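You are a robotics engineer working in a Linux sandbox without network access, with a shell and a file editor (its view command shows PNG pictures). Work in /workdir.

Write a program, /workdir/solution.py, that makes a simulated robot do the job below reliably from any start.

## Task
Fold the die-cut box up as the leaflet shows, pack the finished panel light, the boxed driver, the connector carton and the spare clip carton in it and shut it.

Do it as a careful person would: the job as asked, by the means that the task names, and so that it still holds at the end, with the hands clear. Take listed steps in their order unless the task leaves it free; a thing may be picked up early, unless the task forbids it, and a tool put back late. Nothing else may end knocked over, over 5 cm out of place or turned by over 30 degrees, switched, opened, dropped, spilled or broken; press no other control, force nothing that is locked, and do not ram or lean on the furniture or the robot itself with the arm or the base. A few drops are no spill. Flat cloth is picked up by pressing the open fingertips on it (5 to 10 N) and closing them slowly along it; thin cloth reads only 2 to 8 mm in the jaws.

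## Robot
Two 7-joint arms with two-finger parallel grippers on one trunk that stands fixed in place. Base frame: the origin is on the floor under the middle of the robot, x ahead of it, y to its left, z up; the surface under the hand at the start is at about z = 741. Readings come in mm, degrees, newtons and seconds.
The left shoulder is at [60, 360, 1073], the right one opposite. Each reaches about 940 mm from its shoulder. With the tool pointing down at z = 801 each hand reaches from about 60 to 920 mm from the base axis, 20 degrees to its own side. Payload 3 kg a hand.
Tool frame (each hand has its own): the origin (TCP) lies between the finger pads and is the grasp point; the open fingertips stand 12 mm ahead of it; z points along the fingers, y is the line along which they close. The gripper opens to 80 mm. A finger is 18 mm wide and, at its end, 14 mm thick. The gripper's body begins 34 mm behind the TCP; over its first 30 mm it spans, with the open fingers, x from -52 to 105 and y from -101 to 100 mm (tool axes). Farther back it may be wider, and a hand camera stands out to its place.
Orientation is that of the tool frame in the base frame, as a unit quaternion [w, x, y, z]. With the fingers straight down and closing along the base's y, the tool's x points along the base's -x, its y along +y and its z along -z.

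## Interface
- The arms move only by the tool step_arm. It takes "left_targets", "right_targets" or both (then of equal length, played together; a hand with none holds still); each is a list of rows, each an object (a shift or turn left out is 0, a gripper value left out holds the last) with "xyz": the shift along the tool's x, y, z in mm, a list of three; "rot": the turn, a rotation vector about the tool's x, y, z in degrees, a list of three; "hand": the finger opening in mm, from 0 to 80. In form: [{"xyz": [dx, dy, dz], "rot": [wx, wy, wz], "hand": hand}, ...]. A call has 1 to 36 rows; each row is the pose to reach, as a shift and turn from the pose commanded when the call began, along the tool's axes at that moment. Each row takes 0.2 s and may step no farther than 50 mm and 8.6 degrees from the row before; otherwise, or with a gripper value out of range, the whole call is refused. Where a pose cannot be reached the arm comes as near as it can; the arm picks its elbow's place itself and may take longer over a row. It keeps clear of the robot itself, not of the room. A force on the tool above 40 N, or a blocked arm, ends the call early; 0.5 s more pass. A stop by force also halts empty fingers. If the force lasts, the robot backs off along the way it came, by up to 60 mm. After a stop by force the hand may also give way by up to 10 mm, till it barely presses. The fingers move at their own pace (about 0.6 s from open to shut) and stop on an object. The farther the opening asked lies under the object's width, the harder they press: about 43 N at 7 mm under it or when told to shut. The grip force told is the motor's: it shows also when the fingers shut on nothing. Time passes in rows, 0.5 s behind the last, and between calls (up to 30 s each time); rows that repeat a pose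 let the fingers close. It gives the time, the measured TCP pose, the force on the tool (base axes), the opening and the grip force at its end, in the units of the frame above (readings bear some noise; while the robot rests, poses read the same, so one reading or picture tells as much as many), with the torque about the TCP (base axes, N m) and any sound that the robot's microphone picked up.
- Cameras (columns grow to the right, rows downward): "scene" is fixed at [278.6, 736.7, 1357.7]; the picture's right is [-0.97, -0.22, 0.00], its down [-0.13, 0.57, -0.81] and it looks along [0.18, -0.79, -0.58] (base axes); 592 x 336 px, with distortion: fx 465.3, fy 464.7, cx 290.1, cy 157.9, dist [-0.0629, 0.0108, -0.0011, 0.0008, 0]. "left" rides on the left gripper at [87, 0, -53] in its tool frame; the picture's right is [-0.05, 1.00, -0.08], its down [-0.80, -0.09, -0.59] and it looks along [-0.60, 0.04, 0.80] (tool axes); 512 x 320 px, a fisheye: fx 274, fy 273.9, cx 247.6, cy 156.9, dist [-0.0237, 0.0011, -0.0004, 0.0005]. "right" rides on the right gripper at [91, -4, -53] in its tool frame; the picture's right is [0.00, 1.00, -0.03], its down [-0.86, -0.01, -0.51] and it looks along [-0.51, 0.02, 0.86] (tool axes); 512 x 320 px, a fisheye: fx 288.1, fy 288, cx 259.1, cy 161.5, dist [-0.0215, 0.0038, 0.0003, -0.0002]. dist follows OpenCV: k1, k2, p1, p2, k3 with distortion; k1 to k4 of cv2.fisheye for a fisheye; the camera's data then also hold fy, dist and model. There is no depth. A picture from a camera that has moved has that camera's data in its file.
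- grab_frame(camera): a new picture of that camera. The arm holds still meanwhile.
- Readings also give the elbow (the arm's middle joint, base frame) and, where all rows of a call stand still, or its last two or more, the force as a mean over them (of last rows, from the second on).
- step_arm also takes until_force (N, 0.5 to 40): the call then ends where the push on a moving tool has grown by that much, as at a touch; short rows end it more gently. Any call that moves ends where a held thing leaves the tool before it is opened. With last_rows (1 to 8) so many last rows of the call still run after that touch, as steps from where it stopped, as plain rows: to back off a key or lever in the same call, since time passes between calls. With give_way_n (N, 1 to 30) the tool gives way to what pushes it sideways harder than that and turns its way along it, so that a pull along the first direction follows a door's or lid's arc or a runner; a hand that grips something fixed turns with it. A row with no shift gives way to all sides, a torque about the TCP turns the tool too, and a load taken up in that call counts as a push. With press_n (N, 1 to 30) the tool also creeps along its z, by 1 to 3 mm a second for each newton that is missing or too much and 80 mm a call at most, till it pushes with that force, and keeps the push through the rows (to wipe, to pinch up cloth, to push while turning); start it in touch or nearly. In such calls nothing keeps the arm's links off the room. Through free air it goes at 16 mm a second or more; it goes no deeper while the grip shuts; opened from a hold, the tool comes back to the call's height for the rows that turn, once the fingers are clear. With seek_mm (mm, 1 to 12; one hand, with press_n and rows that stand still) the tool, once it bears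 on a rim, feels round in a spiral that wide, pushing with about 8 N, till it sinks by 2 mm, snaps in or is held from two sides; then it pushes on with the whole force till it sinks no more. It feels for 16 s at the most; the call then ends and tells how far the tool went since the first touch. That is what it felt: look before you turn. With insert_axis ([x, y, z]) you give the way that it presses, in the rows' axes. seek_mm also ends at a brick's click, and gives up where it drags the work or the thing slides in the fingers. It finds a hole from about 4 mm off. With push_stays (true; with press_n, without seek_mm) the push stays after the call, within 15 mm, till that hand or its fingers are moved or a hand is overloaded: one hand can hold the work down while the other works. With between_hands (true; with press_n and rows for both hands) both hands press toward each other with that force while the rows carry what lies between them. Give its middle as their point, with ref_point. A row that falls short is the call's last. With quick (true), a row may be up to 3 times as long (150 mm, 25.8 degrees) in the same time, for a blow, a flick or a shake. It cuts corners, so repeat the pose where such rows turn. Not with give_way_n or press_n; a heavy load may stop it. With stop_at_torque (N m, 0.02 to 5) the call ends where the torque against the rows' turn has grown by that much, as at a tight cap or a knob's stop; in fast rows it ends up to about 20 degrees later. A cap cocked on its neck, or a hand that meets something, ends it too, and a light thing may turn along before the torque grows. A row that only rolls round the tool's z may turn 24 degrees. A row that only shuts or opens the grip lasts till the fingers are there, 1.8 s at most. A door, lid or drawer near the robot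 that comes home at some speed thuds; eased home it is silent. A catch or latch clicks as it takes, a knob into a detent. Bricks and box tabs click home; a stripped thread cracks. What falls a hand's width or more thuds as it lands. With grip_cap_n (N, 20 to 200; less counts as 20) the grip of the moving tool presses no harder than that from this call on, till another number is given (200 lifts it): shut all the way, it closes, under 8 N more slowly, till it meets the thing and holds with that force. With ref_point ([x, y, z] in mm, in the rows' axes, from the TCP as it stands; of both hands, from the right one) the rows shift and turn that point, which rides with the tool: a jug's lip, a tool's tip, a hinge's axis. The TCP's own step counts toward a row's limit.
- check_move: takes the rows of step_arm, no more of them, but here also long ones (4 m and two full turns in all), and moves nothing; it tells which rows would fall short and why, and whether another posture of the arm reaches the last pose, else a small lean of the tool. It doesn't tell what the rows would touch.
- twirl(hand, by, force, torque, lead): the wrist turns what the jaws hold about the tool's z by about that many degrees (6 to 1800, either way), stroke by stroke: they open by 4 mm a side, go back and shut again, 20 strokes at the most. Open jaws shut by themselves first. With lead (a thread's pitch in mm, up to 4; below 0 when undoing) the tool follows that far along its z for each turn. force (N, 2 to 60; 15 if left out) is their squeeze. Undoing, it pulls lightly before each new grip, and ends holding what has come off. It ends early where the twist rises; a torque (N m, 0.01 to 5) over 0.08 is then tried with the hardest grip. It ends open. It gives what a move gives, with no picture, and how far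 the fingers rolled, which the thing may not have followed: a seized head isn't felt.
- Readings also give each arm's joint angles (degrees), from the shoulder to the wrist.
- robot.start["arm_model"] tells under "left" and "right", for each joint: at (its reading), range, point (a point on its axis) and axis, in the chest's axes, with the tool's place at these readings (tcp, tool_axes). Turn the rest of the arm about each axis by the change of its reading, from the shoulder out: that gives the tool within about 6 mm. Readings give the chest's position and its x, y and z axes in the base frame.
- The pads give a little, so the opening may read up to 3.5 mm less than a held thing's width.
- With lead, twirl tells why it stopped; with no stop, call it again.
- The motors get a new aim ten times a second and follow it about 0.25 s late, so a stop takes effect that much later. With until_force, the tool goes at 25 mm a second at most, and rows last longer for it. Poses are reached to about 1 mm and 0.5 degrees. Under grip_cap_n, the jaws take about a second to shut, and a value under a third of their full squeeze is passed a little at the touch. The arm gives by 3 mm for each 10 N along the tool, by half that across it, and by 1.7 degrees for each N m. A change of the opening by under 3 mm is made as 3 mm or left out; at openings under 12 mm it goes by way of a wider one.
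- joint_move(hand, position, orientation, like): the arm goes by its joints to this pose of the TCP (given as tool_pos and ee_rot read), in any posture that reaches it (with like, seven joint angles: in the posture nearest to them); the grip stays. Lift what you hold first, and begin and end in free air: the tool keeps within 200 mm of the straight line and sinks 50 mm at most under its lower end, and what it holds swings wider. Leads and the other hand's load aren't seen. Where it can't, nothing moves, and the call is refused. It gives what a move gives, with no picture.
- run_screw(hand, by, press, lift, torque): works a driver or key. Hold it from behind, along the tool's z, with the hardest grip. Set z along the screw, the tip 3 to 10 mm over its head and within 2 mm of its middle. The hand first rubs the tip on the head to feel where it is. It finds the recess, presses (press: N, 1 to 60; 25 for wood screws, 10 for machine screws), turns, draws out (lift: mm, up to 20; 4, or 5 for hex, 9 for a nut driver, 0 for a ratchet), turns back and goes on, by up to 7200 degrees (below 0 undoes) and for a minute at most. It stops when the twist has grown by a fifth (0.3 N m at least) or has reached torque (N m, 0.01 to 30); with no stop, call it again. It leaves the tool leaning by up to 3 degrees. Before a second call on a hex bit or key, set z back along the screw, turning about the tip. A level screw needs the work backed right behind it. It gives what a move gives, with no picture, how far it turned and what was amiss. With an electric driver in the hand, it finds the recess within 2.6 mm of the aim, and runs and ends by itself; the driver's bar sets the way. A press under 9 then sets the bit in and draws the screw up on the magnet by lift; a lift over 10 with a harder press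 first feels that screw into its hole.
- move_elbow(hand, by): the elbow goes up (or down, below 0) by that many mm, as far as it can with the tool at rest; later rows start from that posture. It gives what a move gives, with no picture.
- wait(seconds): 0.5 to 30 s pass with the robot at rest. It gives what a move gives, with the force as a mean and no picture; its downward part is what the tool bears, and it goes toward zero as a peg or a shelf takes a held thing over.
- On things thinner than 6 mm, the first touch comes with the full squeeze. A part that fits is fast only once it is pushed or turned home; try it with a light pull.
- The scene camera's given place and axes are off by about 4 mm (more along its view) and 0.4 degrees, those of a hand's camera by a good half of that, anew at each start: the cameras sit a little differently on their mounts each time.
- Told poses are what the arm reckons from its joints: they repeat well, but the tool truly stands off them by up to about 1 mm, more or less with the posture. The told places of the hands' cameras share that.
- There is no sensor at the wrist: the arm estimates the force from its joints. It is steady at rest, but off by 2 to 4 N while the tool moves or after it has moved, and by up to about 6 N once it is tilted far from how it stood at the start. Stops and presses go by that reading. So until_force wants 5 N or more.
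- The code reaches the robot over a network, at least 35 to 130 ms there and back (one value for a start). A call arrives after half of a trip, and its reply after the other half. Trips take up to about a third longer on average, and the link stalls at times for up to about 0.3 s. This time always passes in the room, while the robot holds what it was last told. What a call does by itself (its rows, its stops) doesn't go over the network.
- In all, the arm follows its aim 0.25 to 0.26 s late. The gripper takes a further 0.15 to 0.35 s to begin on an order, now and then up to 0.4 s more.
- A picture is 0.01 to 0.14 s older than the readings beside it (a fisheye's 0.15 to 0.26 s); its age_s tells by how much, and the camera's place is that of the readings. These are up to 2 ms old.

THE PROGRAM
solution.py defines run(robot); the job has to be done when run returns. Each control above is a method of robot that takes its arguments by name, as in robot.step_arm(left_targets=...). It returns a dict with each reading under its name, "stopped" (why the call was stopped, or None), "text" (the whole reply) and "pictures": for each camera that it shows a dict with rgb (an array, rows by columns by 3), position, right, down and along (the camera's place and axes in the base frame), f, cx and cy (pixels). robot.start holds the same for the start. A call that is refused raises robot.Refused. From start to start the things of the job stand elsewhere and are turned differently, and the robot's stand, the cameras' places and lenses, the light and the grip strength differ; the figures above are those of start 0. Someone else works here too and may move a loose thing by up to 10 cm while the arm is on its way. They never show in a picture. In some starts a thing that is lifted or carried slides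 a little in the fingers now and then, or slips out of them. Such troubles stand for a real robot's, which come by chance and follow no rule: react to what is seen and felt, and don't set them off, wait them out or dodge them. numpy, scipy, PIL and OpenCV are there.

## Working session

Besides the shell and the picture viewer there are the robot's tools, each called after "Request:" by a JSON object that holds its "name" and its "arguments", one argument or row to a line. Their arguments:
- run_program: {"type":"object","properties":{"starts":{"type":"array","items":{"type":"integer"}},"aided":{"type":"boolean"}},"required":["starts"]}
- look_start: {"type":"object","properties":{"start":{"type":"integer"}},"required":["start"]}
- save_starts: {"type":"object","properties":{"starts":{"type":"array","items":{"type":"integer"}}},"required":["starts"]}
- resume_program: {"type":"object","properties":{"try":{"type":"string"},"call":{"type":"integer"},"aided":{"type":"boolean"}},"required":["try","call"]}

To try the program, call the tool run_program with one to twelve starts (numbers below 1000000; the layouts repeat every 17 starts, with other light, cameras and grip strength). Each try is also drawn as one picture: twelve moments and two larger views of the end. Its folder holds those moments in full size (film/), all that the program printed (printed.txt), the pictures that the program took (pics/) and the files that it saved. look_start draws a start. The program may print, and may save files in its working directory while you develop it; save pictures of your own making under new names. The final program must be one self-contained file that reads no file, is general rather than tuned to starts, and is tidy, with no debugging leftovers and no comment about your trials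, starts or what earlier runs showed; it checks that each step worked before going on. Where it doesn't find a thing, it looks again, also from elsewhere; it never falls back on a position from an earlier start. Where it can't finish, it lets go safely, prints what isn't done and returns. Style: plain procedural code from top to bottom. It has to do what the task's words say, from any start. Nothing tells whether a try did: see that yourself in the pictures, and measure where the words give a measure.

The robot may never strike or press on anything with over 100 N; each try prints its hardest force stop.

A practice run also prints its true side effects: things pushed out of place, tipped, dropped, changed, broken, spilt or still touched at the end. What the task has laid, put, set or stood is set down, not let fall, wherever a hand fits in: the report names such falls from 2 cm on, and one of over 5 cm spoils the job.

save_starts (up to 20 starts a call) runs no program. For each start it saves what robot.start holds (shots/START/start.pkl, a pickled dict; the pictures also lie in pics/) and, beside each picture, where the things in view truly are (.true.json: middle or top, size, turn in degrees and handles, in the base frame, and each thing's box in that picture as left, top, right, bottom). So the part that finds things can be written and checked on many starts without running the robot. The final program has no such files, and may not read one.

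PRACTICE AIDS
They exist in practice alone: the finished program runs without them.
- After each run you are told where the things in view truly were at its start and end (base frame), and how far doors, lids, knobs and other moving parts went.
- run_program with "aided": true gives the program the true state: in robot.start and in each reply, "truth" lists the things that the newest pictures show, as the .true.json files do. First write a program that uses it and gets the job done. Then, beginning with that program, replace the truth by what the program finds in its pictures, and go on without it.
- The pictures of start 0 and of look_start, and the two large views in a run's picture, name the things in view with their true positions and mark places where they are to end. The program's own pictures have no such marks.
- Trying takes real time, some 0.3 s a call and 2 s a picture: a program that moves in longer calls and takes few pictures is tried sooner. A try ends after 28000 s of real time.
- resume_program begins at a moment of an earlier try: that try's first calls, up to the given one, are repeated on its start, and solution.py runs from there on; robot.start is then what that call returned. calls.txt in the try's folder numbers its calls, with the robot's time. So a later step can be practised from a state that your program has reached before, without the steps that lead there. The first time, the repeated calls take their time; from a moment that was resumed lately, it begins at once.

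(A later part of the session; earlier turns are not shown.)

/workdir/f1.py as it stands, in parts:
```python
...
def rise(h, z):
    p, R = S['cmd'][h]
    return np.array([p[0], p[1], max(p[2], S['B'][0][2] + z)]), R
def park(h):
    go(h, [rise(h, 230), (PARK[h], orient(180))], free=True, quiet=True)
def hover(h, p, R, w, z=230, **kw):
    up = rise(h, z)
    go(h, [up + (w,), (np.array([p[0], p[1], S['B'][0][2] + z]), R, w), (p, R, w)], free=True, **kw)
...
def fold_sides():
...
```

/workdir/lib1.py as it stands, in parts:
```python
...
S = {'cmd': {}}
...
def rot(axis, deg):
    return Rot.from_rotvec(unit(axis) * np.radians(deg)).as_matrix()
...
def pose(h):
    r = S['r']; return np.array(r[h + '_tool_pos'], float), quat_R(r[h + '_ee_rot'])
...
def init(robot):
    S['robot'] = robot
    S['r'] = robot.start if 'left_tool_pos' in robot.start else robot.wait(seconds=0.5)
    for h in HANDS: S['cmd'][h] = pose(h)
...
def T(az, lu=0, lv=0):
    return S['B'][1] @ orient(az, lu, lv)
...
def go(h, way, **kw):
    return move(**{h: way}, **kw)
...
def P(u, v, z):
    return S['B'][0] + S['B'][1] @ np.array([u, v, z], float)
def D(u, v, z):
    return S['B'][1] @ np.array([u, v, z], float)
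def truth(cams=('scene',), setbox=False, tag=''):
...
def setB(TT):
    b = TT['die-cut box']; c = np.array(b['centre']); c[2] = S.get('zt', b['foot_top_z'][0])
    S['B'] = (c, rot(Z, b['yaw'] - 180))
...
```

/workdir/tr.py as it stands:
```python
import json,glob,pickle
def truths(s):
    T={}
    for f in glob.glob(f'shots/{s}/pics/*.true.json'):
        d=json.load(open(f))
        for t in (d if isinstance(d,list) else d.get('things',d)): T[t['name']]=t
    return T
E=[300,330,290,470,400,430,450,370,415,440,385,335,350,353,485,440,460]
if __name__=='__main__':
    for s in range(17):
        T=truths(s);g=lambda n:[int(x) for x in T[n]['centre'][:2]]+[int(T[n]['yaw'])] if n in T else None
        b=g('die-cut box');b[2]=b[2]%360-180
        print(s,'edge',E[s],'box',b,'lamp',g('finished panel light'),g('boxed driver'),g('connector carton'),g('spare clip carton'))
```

```bash
cd /workdir && echo ------- && cat lib1.py && echo ------- && cat f1.py && echo ------- && cat f2.py && echo ------- && cat m.py && cat L.sh
```

```text
-------
import numpy as np, cv2, pickle
from scipy.spatial.transform import Rotation as Rot

S = {'cmd': {}}
np.set_printoptions(suppress=True, precision=1)
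def print(*a):
    with open('log.txt', 'a') as f: f.write(' '.join(map(str, a)) + '\n')
HANDS = ('left', 'right')
Z = np.array([0, 0, 1.0])
def quat_R(q):
    return Rot.from_quat([q[1], q[2], q[3], q[0]]).as_matrix()
def R_quat(R):
    q = Rot.from_matrix(R).as_quat()
    return [float(q[3]), float(q[0]), float(q[1]), float(q[2])]
def unit(v):
    v = np.asarray(v, float); return v / np.linalg.norm(v)
def rot(axis, deg):
    return Rot.from_rotvec(unit(axis) * np.radians(deg)).as_matrix()
def frame(z, x):
    z = unit(z); x = np.asarray(x, float); x = unit(x - z * (x @ z))
    return np.column_stack([x, np.cross(z, x), z])
def pose(h):
    r = S['r']; return np.array(r[h + '_tool_pos'], float), quat_R(r[h + '_ee_rot'])
def force(h):
    return np.array(S['r'][h + '_ft_force'], float)
def init(robot):
    S['robot'] = robot
    S['r'] = robot.start if 'left_tool_pos' in robot.start else robot.wait(seconds=0.5)
    for h in HANDS: S['cmd'][h] = pose(h)
FLIP = np.diag([1.0, -1, -1])
def angles(h, R):
    """(camera azimuth, lean x, lean y) of a tool orientation, degrees"""
    up = -R[:, 2]
    n = np.hypot(up[0], up[1])
    lean = up[:2] / max(n, 1e-9) * np.degrees(np.arctan2(n, up[2]))
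    x = Rot.from_rotvec([lean[1], -lean[0], 0], degrees=True).apply(R[:, 0])
    mid = 110 if h == 'left' else 250
    return np.array([(np.degrees(np.arctan2(x[1], x[0])) - mid + 180) % 360 - 180 + mid, *lean])
def orient(az, lx=0, ly=0):
    return Rot.from_rotvec([-ly, lx, 0], degrees=True).as_matrix() @ rot(Z, az) @ FLIP
def T(az, lu=0, lv=0):
    return S['B'][1] @ orient(az, lu, lv)
def move(left=None, right=None, step=40, turn=8, quiet=False, free=False, **kw):
    """ways: lists of (p, R[, hand]) of equal length"""
    ways = {h: w for h, w in (('left', left), ('right', right)) if w}
    cur = {h: S['cmd'][h] for h in ways}
    dense = {h: [] for h in ways}
    for i in range(len(next(iter(ways.values())))):
        n = 1
        for h, w in ways.items():
            n = max(n, np.linalg.norm(w[i][0] - cur[h][0]) / step, np.linalg.norm(angles(h, w[i][1]) - angles(h, cur[h][1])) / turn)
        n = int(np.ceil(n - 1e-6))
        while True:
            part = {}
            for h, w in ways.items():
                p0, a0, a1 = cur[h][0], angles(h, cur[h][1]), angles(h, w[i][1])
                part[h] = [(p0 + (w[i][0] - p0) * k / n, orient(*(a0 + (a1 - a0) * k / n)), w[i][2] if len(w[i]) > 2 else None) for k in range(n + 1)]
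            if all(Rot.from_matrix(a[1].T @ b[1]).magnitude() < np.radians(8.4) for q in part.values() for a, b in zip(q, q[1:])): break
            n += 1
        for h in ways:
            dense[h] += part[h][1:]; cur[h] = part[h][-1][:2]
    N = len(next(iter(dense.values())))
    for a in range(0, N, 36):
        args = {}
        for h in ways:
            p0, R0 = S['cmd'][h]; rows = []
            for p, R, g in dense[h][a:a + 36]:
                row = {'xyz': (R0.T @ (p - p0)).tolist(), 'rot': Rot.from_matrix(R0.T @ R).as_rotvec(degrees=True).tolist()}
                if g is not None: row['hand'] = float(g)
                rows.append(row)
            args[h + '_targets'] = rows
            S['cmd'][h] = (p, R)
        S['r'] = r = S['robot'].step_arm(**args, **kw); S['n'] = S.get('n', 0) + 1
        for h in ways:
            p1, R1 = pose(h); p, R = S['cmd'][h]
            if not quiet: print(f"#{S['n']} {r['time_s']:.0f}s", h[0], np.round(tobox(p1), 1).tolist(), 'e', np.round(S['B'][1].T @ (p1 - p), 1).tolist(), round(np.degrees(Rot.from_matrix(R1.T @ R).magnitude()), 1), 'F', np.round(S['B'][1].T @ force(h)).astype(int).tolist(), 'w', r[h + '_grip_width'], round(r[h + '_grasp_force']), 'q', ' '.join(str(int(q)) for q in r[h + '_joint angles']), '' if not r['stopped'] else 'touch' if 'changed by' in r['stopped'] else 'STOP ' + r['stopped'][8:90])
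            if free or r['stopped'] or 'press_n' in kw or 'give_way_n' in kw or np.linalg.norm(p1 - p) > 16: S['cmd'][h] = pose(h)
        extra = [l for l in r['text'].split('\n') if not l.startswith(('left_', 'right_', 'time_s', 'chest', 'left joints allow', 'right joints allow', 'stopped in', 'stops so far'))]
        if extra: print('   TEXT', extra)
        if r['stopped']: break
    return r
def go(h, way, **kw):
    return move(**{h: way}, **kw)
def tobox(p):
    return S['B'][1].T @ (p - S['B'][0])
def P(u, v, z):
    return S['B'][0] + S['B'][1] @ np.array([u, v, z], float)
def D(u, v, z):
    return S['B'][1] @ np.array([u, v, z], float)
def truth(cams=('scene',), setbox=False, tag=''):
    TT = {}
    for c in cams:
        S['n'] = S.get('n', 0) + 1
        for t in S['robot'].grab_frame(camera=c).get('truth', []): TT[t['name']] = t
    short = lambda n: ''.join(w[0] if w in ('left', 'right') else w[:2].title() for w in n[12:].split())
    print(f"#{S['n']} TRUTH", tag, ' '.join(sorted(f"{short(n)}={t['now']:.0f}" for n, t in TT.items() if 'now' in t and n.startswith('die') and abs(t['now'])>1.5)), [(t['centre'], t['yaw'], t['tilt']) for n, t in TT.items() if n == 'die-cut box'])
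    if setbox: setB(TT)
    return TT
def setB(TT):
    b = TT['die-cut box']; c = np.array(b['centre']); c[2] = S.get('zt', b['foot_top_z'][0])
    S['B'] = (c, rot(Z, b['yaw'] - 180))
def cam_mount(h):
    if ('mount', h) not in S:
        p, R = pose(h); c = S['robot'].grab_frame(camera=h)['pictures'][h]
        u, _, vt = np.linalg.svd(R.T @ np.column_stack([c['right'], c['down'], c['along']]))
        S['mount', h] = R.T @ (c['position'] - p), u @ vt
    return S['mount', h]
def view(h, eye, at, down):
    cp, cR = cam_mount(h)
    z = unit(np.array(at, float) - eye); y = np.array(down, float); y = unit(y - z * (y @ z))
    R = np.column_stack([np.cross(y, z), y, z]) @ cR.T
    return np.array(eye) - R @ cp, R
def st(h):
    p, R = pose(h); print('    ', h, np.round(tobox(p), 1), 'F', np.round(S['B'][1].T @ force(h), 1))
-------

PARK = {'left': np.array([420, 330, 1030.0]), 'right': np.array([420, -330, 1030.0])}
def rise(h, z):
    p, R = S['cmd'][h]
    return np.array([p[0], p[1], max(p[2], S['B'][0][2] + z)]), R
def park(h):
    go(h, [rise(h, 230), (PARK[h], orient(180))], free=True, quiet=True)
def hover(h, p, R, w, z=230, **kw):
    up = rise(h, z)
    go(h, [up + (w,), (np.array([p[0], p[1], S['B'][0][2] + z]), R, w), (p, R, w)], free=True, **kw)
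def drag(h, c, yaw):
    R = T(90 if h == 'left' else 270)
    hover(h, P(0, -40, 22), R, 80)
    go(h, [(P(0, -40, 8), R, 80)], until_force=5, step=1.5)
    p, R = S['cmd'][h]
    S['zt'] = p[2] - 15.4
    Q = rot(Z, yaw) @ S['B'][1].T
    q = np.array([c[0], c[1], S['B'][0][2]]) + Q @ (p - S['B'][0])
    go(h, [(p, R)] * 8 + [(q, Q @ R)], press_n=12, step=8, turn=2)
    go(h, [rise(h, 150)], free=True)
    truth((h,), setbox=True)

def pinch_lift(h, hinge, out, width, az, top=48, PF=20, z=100, tilt=0.8, cap=20):
    hinge, out = P(*hinge, 0), D(*out, 0)
    ax = np.cross(out, Z)
    R0 = T(az)
    s = np.sign(R0[:, 1] @ out)
    c = hinge + out * (width + 4 - 40)
    R2, R1 = rot(ax, -2.5) @ R0, rot(ax, -tilt) @ R0
    hover(h, c + Z * 21, R2, 80, z, quiet=True)
    go(h, [(c + Z * 8, R2, 80)], until_force=5, step=1.5)
    p0 = S['cmd'][h][0] - out * 6
    go(h, [(p0 + Z * 0.3, R2, 80), (p0, R1, 80)], step=2, quiet=True)
    go(h, [(p0, R1, 80)] * 12, press_n=PF)
    print('  tq', S['r'][h + '_torque'])
    S['cmd'][h] = p0, R1
    go(h, [(p0, R1, 68)], grip_cap_n=cap)
    w0 = S['r'][h + '_grip_width']
    piv = p0 - out * (w0 / 2 + 14) - Z * 12.4
    a = w0 + 14 - width
    def at(t, g):
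        x, z = a + width * np.cos(np.radians(t)), width * np.sin(np.radians(t))
        w = np.hypot(x, z) - 14
        R = rot(ax, np.degrees(np.arctan2(z, x))) @ R0
        return piv + R[:, 1] * s * (w / 2 + 14) - R[:, 2] * 12.4, R, g
    r = go(h, [at(x, 58) for x in np.linspace(0, top, 16)[1:]])
    held = r[h + '_grasp_force'] > 8
    truth((h,))
    go(h, [at(x, 80) for x in np.linspace(top, 24, 5)[1:]] + [(at(20, 80)[0] + Z * 12 + out * 6, at(20, 80)[1], 80), (c + out * 8 + Z * 45, R0, 80), (c + Z * 110, R0, 80)], step=20, free=True, quiet=True)
    truth((h, 'scene'), tag='free', setbox=True)
    return held

def side_pose(s, v, t):
    c, n = np.cos(np.radians(t)), np.sin(np.radians(t))
    r = 53.3 if t < 90 else 39
    d = r * c + 1.5 * n
    z = max(1.5 + r * n - 1.5 * c - (14.3 if t < 90 else 0), 4)
    R = T(0 if s > 0 else 180, 0, 18 * s)
    return P(s * (119.5 + d), v, z) - R @ [-9, -14 * np.sign(R[2, 1]), 12.4], R, 0

def fold_sides():
    V = 0
    for h, s in (('left', 1), ('right', -1)):
        p, R, w = side_pose(s, V, 15)
        hover(h, p + D(s * 4, 0, 0), R, w, 120)
    last = 15
    for top in (60, 90, 115, 135, 140, 145):
        ts = np.linspace(last, top, int(abs(top - last) / 5) + 1)
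        r = move(left=[side_pose(1, V, t) for t in ts], right=[side_pose(-1, V, t) for t in ts])
        truth(('left', 'right'), tag='held')
        last = top
        if r['stopped']: break
        if top > 130:
            ts = np.linspace(top, 65, 10); last = 65
            move(left=[side_pose(1, V, t) for t in ts], right=[side_pose(-1, V, t) for t in ts], quiet=True)
            truth(('left', 'right'), tag='free')
-------

def hold(h, u, v, R, F=19, w=0):
    cs = [R @ [x, y, 12.4] for x in (-9, 9) for y in (-w / 2 - 14, w / 2 + 14)]
    low = min(cs, key=lambda c: c[2])
    hover(h, P(u, v, 9) - low, R, w, 150, quiet=True)
    go(h, [(P(u, v, -4) - low, R, w)], until_force=5, step=1.5, quiet=True)
    go(h, [S['cmd'][h]] * 12, press_n=F, push_stays=True)

def edge_lift(h, hinge, out, width, az, w=60, N=13, tops=(10, 20, 30, 40, 50)):
    hinge, out = P(*hinge, 0), D(*out, 0)
    R = rot(np.cross(out, Z), -3.3) @ T(az)
    off = -R @ [0, w / 2 * np.sign(R[:, 1] @ out), 12.4]
    c = hinge + out * (width + 5) + off
    hover(h, c + Z * 7, R, w, 120, quiet=True)
    go(h, [(c - Z * 6, R, w)], until_force=5, step=1.5)
    p0 = S['cmd'][h][0]
    F0 = force(h)
    d = 5 + 0.25 * N
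    for i in range(4):
        go(h, [(p0 - out * d, R, w)], step=0.7)
        e = N - (force(h) - F0) @ out
        if e < 1.5: break
        d += 0.4 * e
    at = lambda t: (p0 - out * (d + min(t / 10, 1) + width * (1 - np.cos(np.radians(t)))) + Z * width * np.sin(np.radians(t)), R, w)
    last = 0
    for t in tops:
        go(h, [at(x) for x in np.linspace(last, t, 5)[1:]])
        st('left' if h == 'right' else 'right')
        truth((h,))
        last = t
    p = at(last * 0.4)[0] + out * d
    go(h, [(p, R, w), (p + Z * 100, R, w)], step=6, free=True, quiet=True)
    truth((h, 'scene'), setbox=True)
-------

def run(robot):
    init(robot)
    setB({t['name']: t for t in robot.start['truth']})
    park('left')
    hold('right', -40, 0, T(180, -15, -10))
    edge_lift('left', (119.5, 20), (1, 0), 53.3, 90)
    go('right', [rise('right', 100)], free=True, quiet=True); park('right')
    hold('left', 40, 0, T(0, 10, 10))
    edge_lift('right', (-119.5, -20), (-1, 0), 53.3, 270)
    go('left', [rise('left', 100)], free=True, quiet=True)
    fold_sides()
#!/bin/bash
d=$(ls -d runs/* | tail -1); echo $d; cut -c1-${1:-190} $d/log.txt
```

View /workdir/start0/pics/000_scene.png

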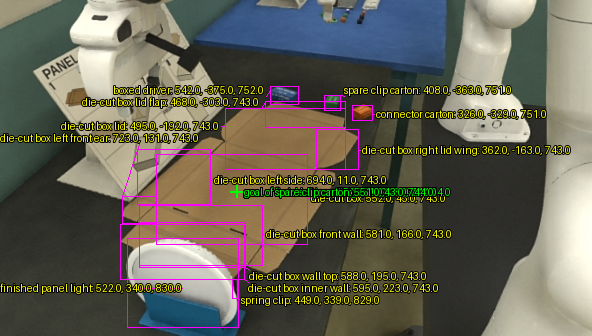

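```bash
cd /workdir && ./L.sh 200 | head -40; ls runs/024; cat runs/024/calls.txt | head -30; python3 tr.py
```

```text
runs/024_start10
#4 13s r [-34.1, 12.3, 16.6] e [0.5, 0.5, -1.6] 0.1 F [-5, -4, 19] w 0.0 25 q 36 37 0 127 -22 -3 51 
#6 19s l [147.6, 20.0, 15.0] e [-0.9, 0.0, 6.9] 0.2 F [0, -1, 0] w 60.1 0 q 19 52 7 86 -6 43 -52 touch
#7 22s l [143.2, 20.8, 15.1] e [3.8, 0.7, 0.1] 0.1 F [7, -1, 0] w 61.2 4 q 19 52 7 88 -6 42 -52 
#8 24s l [142.0, 21.2, 16.2] e [5.0, 1.2, 1.2] 0.4 F [9, -2, 0] w 61.2 5 q 19 51 7 88 -6 42 -52 
#9 25s l [141.0, 21.7, 16.2] e [5.4, 1.6, 1.2] 0.4 F [11, 0, -1] w 61.6 5 q 19 51 7 89 -6 42 -52 
#10 26s l [139.8, 21.8, 16.8] e [5.2, 1.7, 1.8] 0.4 F [11, 0, 0] w 61.6 6 q 19 51 7 89 -6 41 -52 
#11 28s l [138.3, 22.1, 26.0] e [6.4, 2.0, 1.7] 0.4 F [14, 0, -1] w 62.0 8 q 19 50 7 90 -6 42 -51 
     right [-35.1  12.9  16.4] F [-8.5 -3.1 16.5]
#12 TRUTH  lSi=12 [([533.0, 11.0, 738.0], -172.0, 0)]
#13 29s l [129.4, 20.0, 33.7] e [-0.1, -0.1, 0.5] 0.2 F [0, 0, 0] w 60.1 0 q 19 48 8 92 -6 42 -51 
     right [-34.8  13.2  16.5] F [-7.1 -3.7 16.9]
#14 TRUTH  lSi=3 [([533.0, 11.0, 738.0], -172.0, 0)]
#15 31s l [125.9, 20.5, 42.0] e [0.3, 0.4, 0.4] 0.2 F [0, -1, 0] w 60.1 0 q 19 47 8 93 -6 43 -51 
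     right [-34.7  13.3  16.5] F [-6.  -2.6 16.1]
#16 TRUTH  lSi=3 [([533.0, 11.0, 738.0], -172.0, 0)]
#17 32s l [120.7, 20.1, 49.1] e [0.4, 0.1, -0.2] 0.2 F [1, 0, 0] w 60.1 0 q 19 45 8 94 -6 43 -51 
     right [-34.6  13.2  16.5] F [-6.2 -2.4 16.3]
#18 TRUTH  lSi=3 [([533.0, 11.0, 738.0], -172.0, 0)]
#19 34s l [113.7, 20.5, 56.2] e [-0.0, 0.4, 0.4] 0.2 F [0, -1, 1] w 60.1 0 q 19 44 8 96 -6 42 -51 
     right [-34.3  13.5  16.7] F [-10.3  -3.5  22.5]
#20 TRUTH  lSi=3 [([533.0, 11.0, 738.0], -172.0, 0)]
#23 TRUTH  lSi=3 [([533.0, 11.0, 738.0], -172.0, 0)]
   TEXT ['right hand out of reach, approached as far as the arm can: row 4 (row 4: the arm would meet the other arm; short by 19.0 mm and 0.0 degrees)']
   TEXT ['left hand out of reach, approached as far as the arm can: row 3 (row 3: the arm would meet the other arm; short by 3.0 mm and 2.0 degrees)']
   TEXT ['left hand out of reach, approached as far as the arm can: row 3 (row 3: the arm would meet the other arm; short by 4.0 mm and 2.0 degrees)']
0 edge 300 box [552, 45, -14] lamp [522, 340, -4] [542, -375, 158] [326, -329, 51] [408, -363, -94]
1 edge 330 box [594, -31, -5] lamp [540, 247, -3] [390, -475, -179] [487, -505, 40] [768, -539, 174]
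2 edge 290 box [450, 150, 3] lamp [509, 491, -4] [590, -259, 52] [410, -312, -133] [742, -240, 125]
3 edge 470 box [662, 85, -9] lamp [669, 366, 3] [934, -261, 78] [757, -503, -8] [749, -401, 81]
4 edge 400 box [590, -99, -29] lamp [666, 219, -6] [640, -439, -131] [473, -512, -135] [716, -553, 139]
5 edge 430 box [608, -6, -21] lamp [645, 289, -7] [607, -486, 68] [671, -496, -8] [459, -470, 168]
6 edge 450 box [651, 77, -38] lamp [642, 366, 2] [883, -453, -113] [514, -429, 28] [698, -463, 30]
7 edge 370 box [545, 85, 19] lamp [536, 384, 6] [865, -284, -160] [652, -403, -48] [490, -290, 127]
8 edge 415 box [607, 23, -11] lamp [624, 336, 0] [572, -496, -91] [840, -404, 8] [561, -387, 99]
9 edge 440 box [674, 55, -4] lamp [609, 308, 6] [648, -501, -114] [635, -372, 168] [766, -399, 137]
10 edge 385 box [535, 10, 8] lamp [569, 374, 2] [778, -315, 7] [528, -412, 38] [664, -393, 48]
11 edge 335 box [569, 15, -38] lamp [577, 302, -6] [638, -348, -177] [360, -449, -175] [456, -406, -8]
12 edge 350 box [546, 13, -10] lamp [522, 382, 4] [453, -428, -17] [631, -510, -179] [709, -329, -95]
13 edge 353 box [561, 4, 2] lamp [555, 278, 2] [723, -574, -124] [515, -452, -122] [748, -425, -171]
14 edge 485 box [679, -60, -2] lamp [672, 352, 1] [908, -394, -175] [882, -334, 29] [660, -492, 32]
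15 edge 440 box [572, -99, 1] lamp [630, 195, -3] [501, -583, -101] [890, -531, -8] [730, -548, 178]
16 edge 460 box [643, -86, -18] lamp [682, 248, -5] [741, -622, 58] [748, -483, 112] [567, -576, 108]ls: cannot access 'runs/024': No such file or directory
cat: runs/024/calls.txt: No such file or directory
```

```bash
cd /workdir
cat > f2.py <<'E'

def hold(h, u, v, R, F=19, w=0):
    cs = [R @ [x, y, 12.4] for x in (-9, 9) for y in (-w / 2 - 14, w / 2 + 14)]
    low = min(cs, key=lambda c: c[2])
    hover(h, P(u, v, 9) - low, R, w, 150, quiet=True)
    go(h, [(P(u, v, -4) - low, R, w)], until_force=5, step=1.5, quiet=True)
    go(h, [S['cmd'][h]] * 12, press_n=F, push_stays=True)

def edge_lift(h, hinge, out, width, az, w=60, give=4.5, top=45, tilt=2.0):
    hinge, out = P(*hinge, 0), D(*out, 0)
    R = rot(np.cross(out, Z), -tilt) @ T(az)
    off = -R @ [0, w / 2 * np.sign(R[:, 1] @ out), 12.4]
    c = hinge + out * (width + 5) + off
    hover(h, c + Z * 7, R, w, 120, quiet=True)
    go(h, [(c - Z * 6, R, w)], until_force=5, step=1.5)
    p0 = S['cmd'][h][0]
    lag = lambda: (pose(h)[0] - S['cmd'][h][0]) @ out
    d = 5 + give
    for attempt in range(4):
        for i in range(4):
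            go(h, [(p0 - out * d, R, w)], step=1.0)
            if lag() > give - 0.7: break
            d += (give - lag()) * 1.2
        at = lambda t: (p0 - out * (d + width * (1 - np.cos(np.radians(t)))) + Z * width * np.sin(np.radians(t)), R, w)
        go(h, [at(x) for x in np.linspace(0, top, 10)[1:]])
        ok = lag() > 2
        truth((h,))
        p = at(top * 0.5)[0] + out * (d + 2)
        if ok: break
        go(h, [(p, R, w), (p0 + Z * 3, R, w), (p0 + Z * 1.5, R, w), (p0, R, w)], step=8, quiet=True)
    go(h, [(p, R, w), (p + Z * 70, R, w)], step=15, free=True, quiet=True)
    truth((h, 'scene'), setbox=True)
E
cat > m.py <<'E'

def run(robot):
    init(robot)
    setB({t['name']: t for t in robot.start['truth']})
    park('left')
    hold('right', -40, 0, T(180, -15, -10))
    edge_lift('left', (119.5, 20), (1, 0), 53.3, 90, tilt=3.0)
    park('left')
    park('right')
    hold('left', 40, 0, T(0, 10, 10))
    edge_lift('right', (-119.5, -20), (-1, 0), 53.3, 270, tilt=3.0)
    park('right')
    go('left', [rise('left', 100)], free=True, quiet=True)
    fold_sides()
E
cat lib1.py f1.py f2.py m.py > solution.py
```

```text
(no output)
```

Request:
{"name": "run_program", "arguments": {
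  "starts": [13],
  "aided": true
}}

```text
start 13: the program crashed; ended at 97 s after 42 calls; force stops 0; side effects: pz box is still touched; picture: runs/025_start13/film.png
truly, at the start (base frame, mm): die-cut box middle [561.0, 4.0, 750.0], turned -178.0 degrees; finished panel light middle [555.0, 278.0, 837.0], turned 2.0 degrees; die-cut box inside top [561.0, 2.0, 751.0], turned -178.0 degrees; boxed driver middle [723.0, -574.0, 759.0], turned -124.0 degrees; connector carton middle [515.0, -452.0, 758.0], turned -122.0 degrees; spare clip carton middle [748.0, -425.0, 758.0], turned -171.0 degrees; spring clip middle [483.0, 270.0, 836.0], turned to -0.0 degrees (shut 0.0, open 140.0); die-cut box right front ear middle [411.0, 123.0, 750.0], turned to -0.0 degrees (shut 90.0, open 0.0); die-cut box front wall middle [557.0, 128.0, 750.0], turned to -0.0 degrees (shut 90.0, open 0.0); die-cut box right side middle [415.0, 0.0, 750.0], turned to 0.0 degrees (shut 90.0, open 0.0); die-cut box wall top middle [556.0, 158.0, 750.0], turned to -0.0 degrees (shut 90.0, open 0.0); die-cut box inner wall middle [556.0, 187.0, 750.0], turned to -0.0 degrees (shut 90.0, open 0.0); spring clip middle [628.0, 275.0, 836.0], turned to -0.0 degrees (shut 0.0, open 140.0); die-cut box lid flap middle [572.0, -354.0, 750.0], turned to 0.0 degrees (shut 90.0, open 0.0); die-cut box lid middle [569.0, -239.0, 750.0], turned to 0.0 degrees (shut 90.0, open 0.0); die-cut box right back ear middle [419.0, -124.0, 750.0], turned to 0.0 degrees (shut 90.0, open 0.0)
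truly, at the end (base frame, mm): die-cut box middle [557.0, 5.0, 750.0], turned -177.0 degrees; finished panel light middle [555.0, 278.0, 837.0], turned 2.0 degrees; die-cut box inside top [557.0, 3.0, 751.0], turned -177.0 degrees; boxed driver middle [723.0, -574.0, 759.0], turned -124.0 degrees; connector carton middle [515.0, -452.0, 758.0], turned -122.0 degrees; spare clip carton middle [748.0, -425.0, 758.0], turned -171.0 degrees; die-cut box left side middle [698.0, 11.0, 765.0], turned to 36.1 degrees (shut 90.0, open 0.0); die-cut box back wall middle [563.0, -119.0, 750.0], turned to 0.0 degrees (shut 90.0, open 0.0); die-cut box front wall middle [552.0, 129.0, 750.0], turned to 0.6 degrees (shut 90.0, open 0.0); die-cut box right side middle [411.0, -2.0, 750.0], turned to 1.3 degrees (shut 90.0, open 0.0); die-cut box right back ear middle [417.0, -125.0, 750.0], turned to 0.2 degrees (shut 90.0, open 0.0); die-cut box left back ear middle [704.0, -112.0, 765.0], turned to -0.0 degrees (shut 90.0, open 0.0); die-cut box wall top middle [550.0, 159.0, 750.0], turned to -0.0 degrees (shut 90.0, open 0.0); die-cut box left front ear middle [693.0, 135.0, 765.0], turned to -0.0 degrees (shut 90.0, open 0.0); die-cut box inner wall middle [549.0, 188.0, 751.0], turned to -0.0 degrees (shut 90.0, open 0.0); die-cut box right front ear middle [406.0, 122.0, 750.0], turned to 0.0 degrees (shut 90.0, open 0.0)
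truly, parts that move: spring clip turns from 0 (shut) to 140 (open) degrees: -0 at the start, -0 to -0 on the way, -0 at the end; die-cut box right front ear turns from 90 (shut) to 0 (open) degrees: -0 at the start, -0 to -0 on the way, 0 at the end; die-cut box front wall turns from 90 (shut) to 0 (open) degrees: -0 at the start, -0 to 1.5 on the way, 0.6 at the end; die-cut box right side turns from 90 (shut) to 0 (open) degrees: 0 at the start, 0 to 8.1 on the way, 1.3 at the end; die-cut box wall top turns from 90 (shut) to 0 (open) degrees: -0 at the start, -0 to -0 on the way, -0 at the end; die-cut box inner wall turns from 90 (shut) to 0 (open) degrees: -0 at the start, -0 to -0 on the way, -0 at the end; spring clip turns from 0 (shut) to 140 (open) degrees: -0 at the start, -0 to -0 on the way, -0 at the end; die-cut box lid flap turns from 90 (shut) to 0 (open) degrees: 0 at the start, 0 to 0 on the way, -0 at the end
Traceback (most recent call last):
  File "solution.py", line 233, in run
    edge_lift('right', (-119.5, -20), (-1, 0), 53.3, 270, tilt=3.0)
    ~~~~~~~~~^^^^^^^^^^^^^^^^^^^^^^^^^^^^^^^^^^^^^^^^^^^^^^^^^^^^^^
  File "solution.py", line 205, in edge_lift
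    go(h, [(c - Z * 6, R, w)], until_force=5, step=1.5)
    ~~^^^^^^^^^^^^^^^^^^^^^^^^^^^^^^^^^^^^^^^^^^^^^^^^^
  File "solution.py", line 83, in go
    return move(**{h: way}, **kw)
  File "solution.py", line 73, in move
    S['r'] = r = S['robot'].step_arm(**args, **kw); S['n'] = S.get('n', 0) + 1
                 ~~~~~~~~~~~~~~~~~~~^^^^^^^^^^^^^^
Refused: row 1 steps farther than a row can; nothing moved
```

```bash
cd /workdir && ./L.sh 150
```

```text
runs/025_start13
#4 12s r [-32.5, 12.4, 17.3] e [1.2, 1.4, -1.9] 0.2 F [-5, -7, 17] w 0.0 16 q 34 37 0 123 -22 1 56 
#6 18s l [149.0, 19.7, 15.0] e [0.5, -0.3, 7.0] 0.3 F [0, 0, 0] w 60.2 0 q 24 57 3 74 -2 50 -60 touch
#7 20s l [142.7, 21.1, 15.3] e [3.2, 1.4, 0.3] 0.4 F [11, -2, 0] w 62.4 5 q 23 56 4 77 -2 48 -60 
#8 22s l [142.2, 21.2, 15.8] e [4.3, 1.5, 0.8] 0.6 F [13, -2, 0] w 63.0 6 q 23 56 4 78 -2 48 -60 
#9 25s l [122.1, 20.2, 52.0] e [-0.3, 0.4, -0.7] 0.4 F [2, -2, -2] w 60.2 0 q 23 49 4 84 -2 48 -59 
#10 TRUTH  lSi=5 [([560.0, 6.0, 750.0], -178.0, 0)]
#12 31s l [140.7, 21.0, 14.8] e [2.7, 1.3, -0.2] 0.5 F [14, -3, 0] w 63.0 6 q 23 56 4 78 -2 48 -59 
#13 32s l [139.1, 21.4, 14.8] e [3.3, 1.6, -0.2] 0.5 F [13, -3, 1] w 62.7 5 q 23 55 4 78 -2 47 -59 
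#14 33s l [137.7, 21.9, 14.9] e [3.4, 2.2, -0.1] 0.4 F [12, -1, -1] w 62.7 5 q 23 55 4 79 -3 47 -59 
#15 34s l [137.3, 21.9, 15.3] e [4.3, 2.2, 0.3] 0.5 F [15, -2, -2] w 63.0 6 q 23 55 4 79 -3 47 -59 
#16 37s l [118.8, 21.6, 51.9] e [1.4, 1.9, -0.8] 0.3 F [8, 1, -1] w 61.4 3 q 23 48 5 86 -3 47 -58 
#17 TRUTH  lSi=53 [([557.0, 6.0, 750.0], -178.0, 0)]
#19 43s l [133.4, 20.8, 15.0] e [0.4, 1.0, 0.0] 0.2 F [4, 0, 2] w 60.2 1 q 23 55 5 79 -3 47 -59 
#20 44s l [128.7, 20.6, 15.1] e [0.6, 0.9, 0.1] 0.2 F [6, 0, 2] w 60.5 2 q 23 54 5 81 -3 47 -59 
#21 46s l [124.5, 20.8, 14.9] e [1.1, 1.1, -0.1] 0.1 F [6, -1, 2] w 60.8 2 q 23 53 5 82 -3 46 -58 
#22 48s l [120.8, 20.6, 15.0] e [1.5, 0.9, 0.0] 0.2 F [7, -1, 1] w 60.8 3 q 23 53 5 83 -3 46 -58 
#23 50s l [100.8, 20.9, 52.2] e [0.7, 1.2, -0.5] 0.4 F [5, -2, -5] w 60.5 2 q 14 47 16 90 -14 47 -51 
#24 TRUTH  lSi=76 [([558.0, 7.0, 750.0], -177.0, 0)]
#26 61s l [116.5, 20.4, 14.8] e [0.8, 0.7, -0.2] 0.3 F [5, 0, 3] w 60.5 1 q 15 53 15 84 -15 46 -52 
#27 63s l [112.4, 20.2, 15.3] e [1.1, 0.5, 0.3] 0.4 F [7, -2, 2] w 61.1 2 q 10 54 21 85 -21 46 -48 
#28 64s l [110.5, 20.6, 16.8] e [3.3, 0.8, 1.8] 0.4 F [13, -3, 1] w 62.4 5 q 8 54 24 86 -25 46 -46 
#29 66s l [109.9, 20.8, 16.8] e [4.2, 1.1, 1.8] 0.6 F [14, -4, 1] w 62.7 6 q 8 54 24 86 -25 46 -46 
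#30 68s l [98.1, 23.9, 50.7] e [8.0, 4.2, -2.0] 1.0 F [24, 0, -6] w 65.3 12 q 7 48 25 91 -24 46 -45 
#31 TRUTH  BaWa=2 lSi=33 rSi=8 [([549.0, 8.0, 767.0], -176.0, 8)]
#34 TRUTH  lSi=36 [([557.0, 5.0, 750.0], -177.0, 0)]
#39 92s l [33.4, -11.6, 16.8] e [-0.3, -0.1, -1.7] 0.7 F [-3, 5, 19] w 0.0 15 q 8 48 25 101 -8 37 -143 
   TEXT ['right hand out of reach, approached as far as the arm can: row 12 (row 12: the arm would meet the other arm; short by 7.0 mm and 2.0 degrees
#41 97s r [-149.4, -52.1, 133.5] e [-0.6, -13.5, 51.5] 4.1 F [1, 0, 0] w 60.2 0 q 30 5 10 145 -6 27 -36 
   TEXT ['right hand out of reach, approached as far as the arm can: row 3 (row 3: the arm would meet the other arm; short by 3.0 mm and 0.0 degrees)'
```

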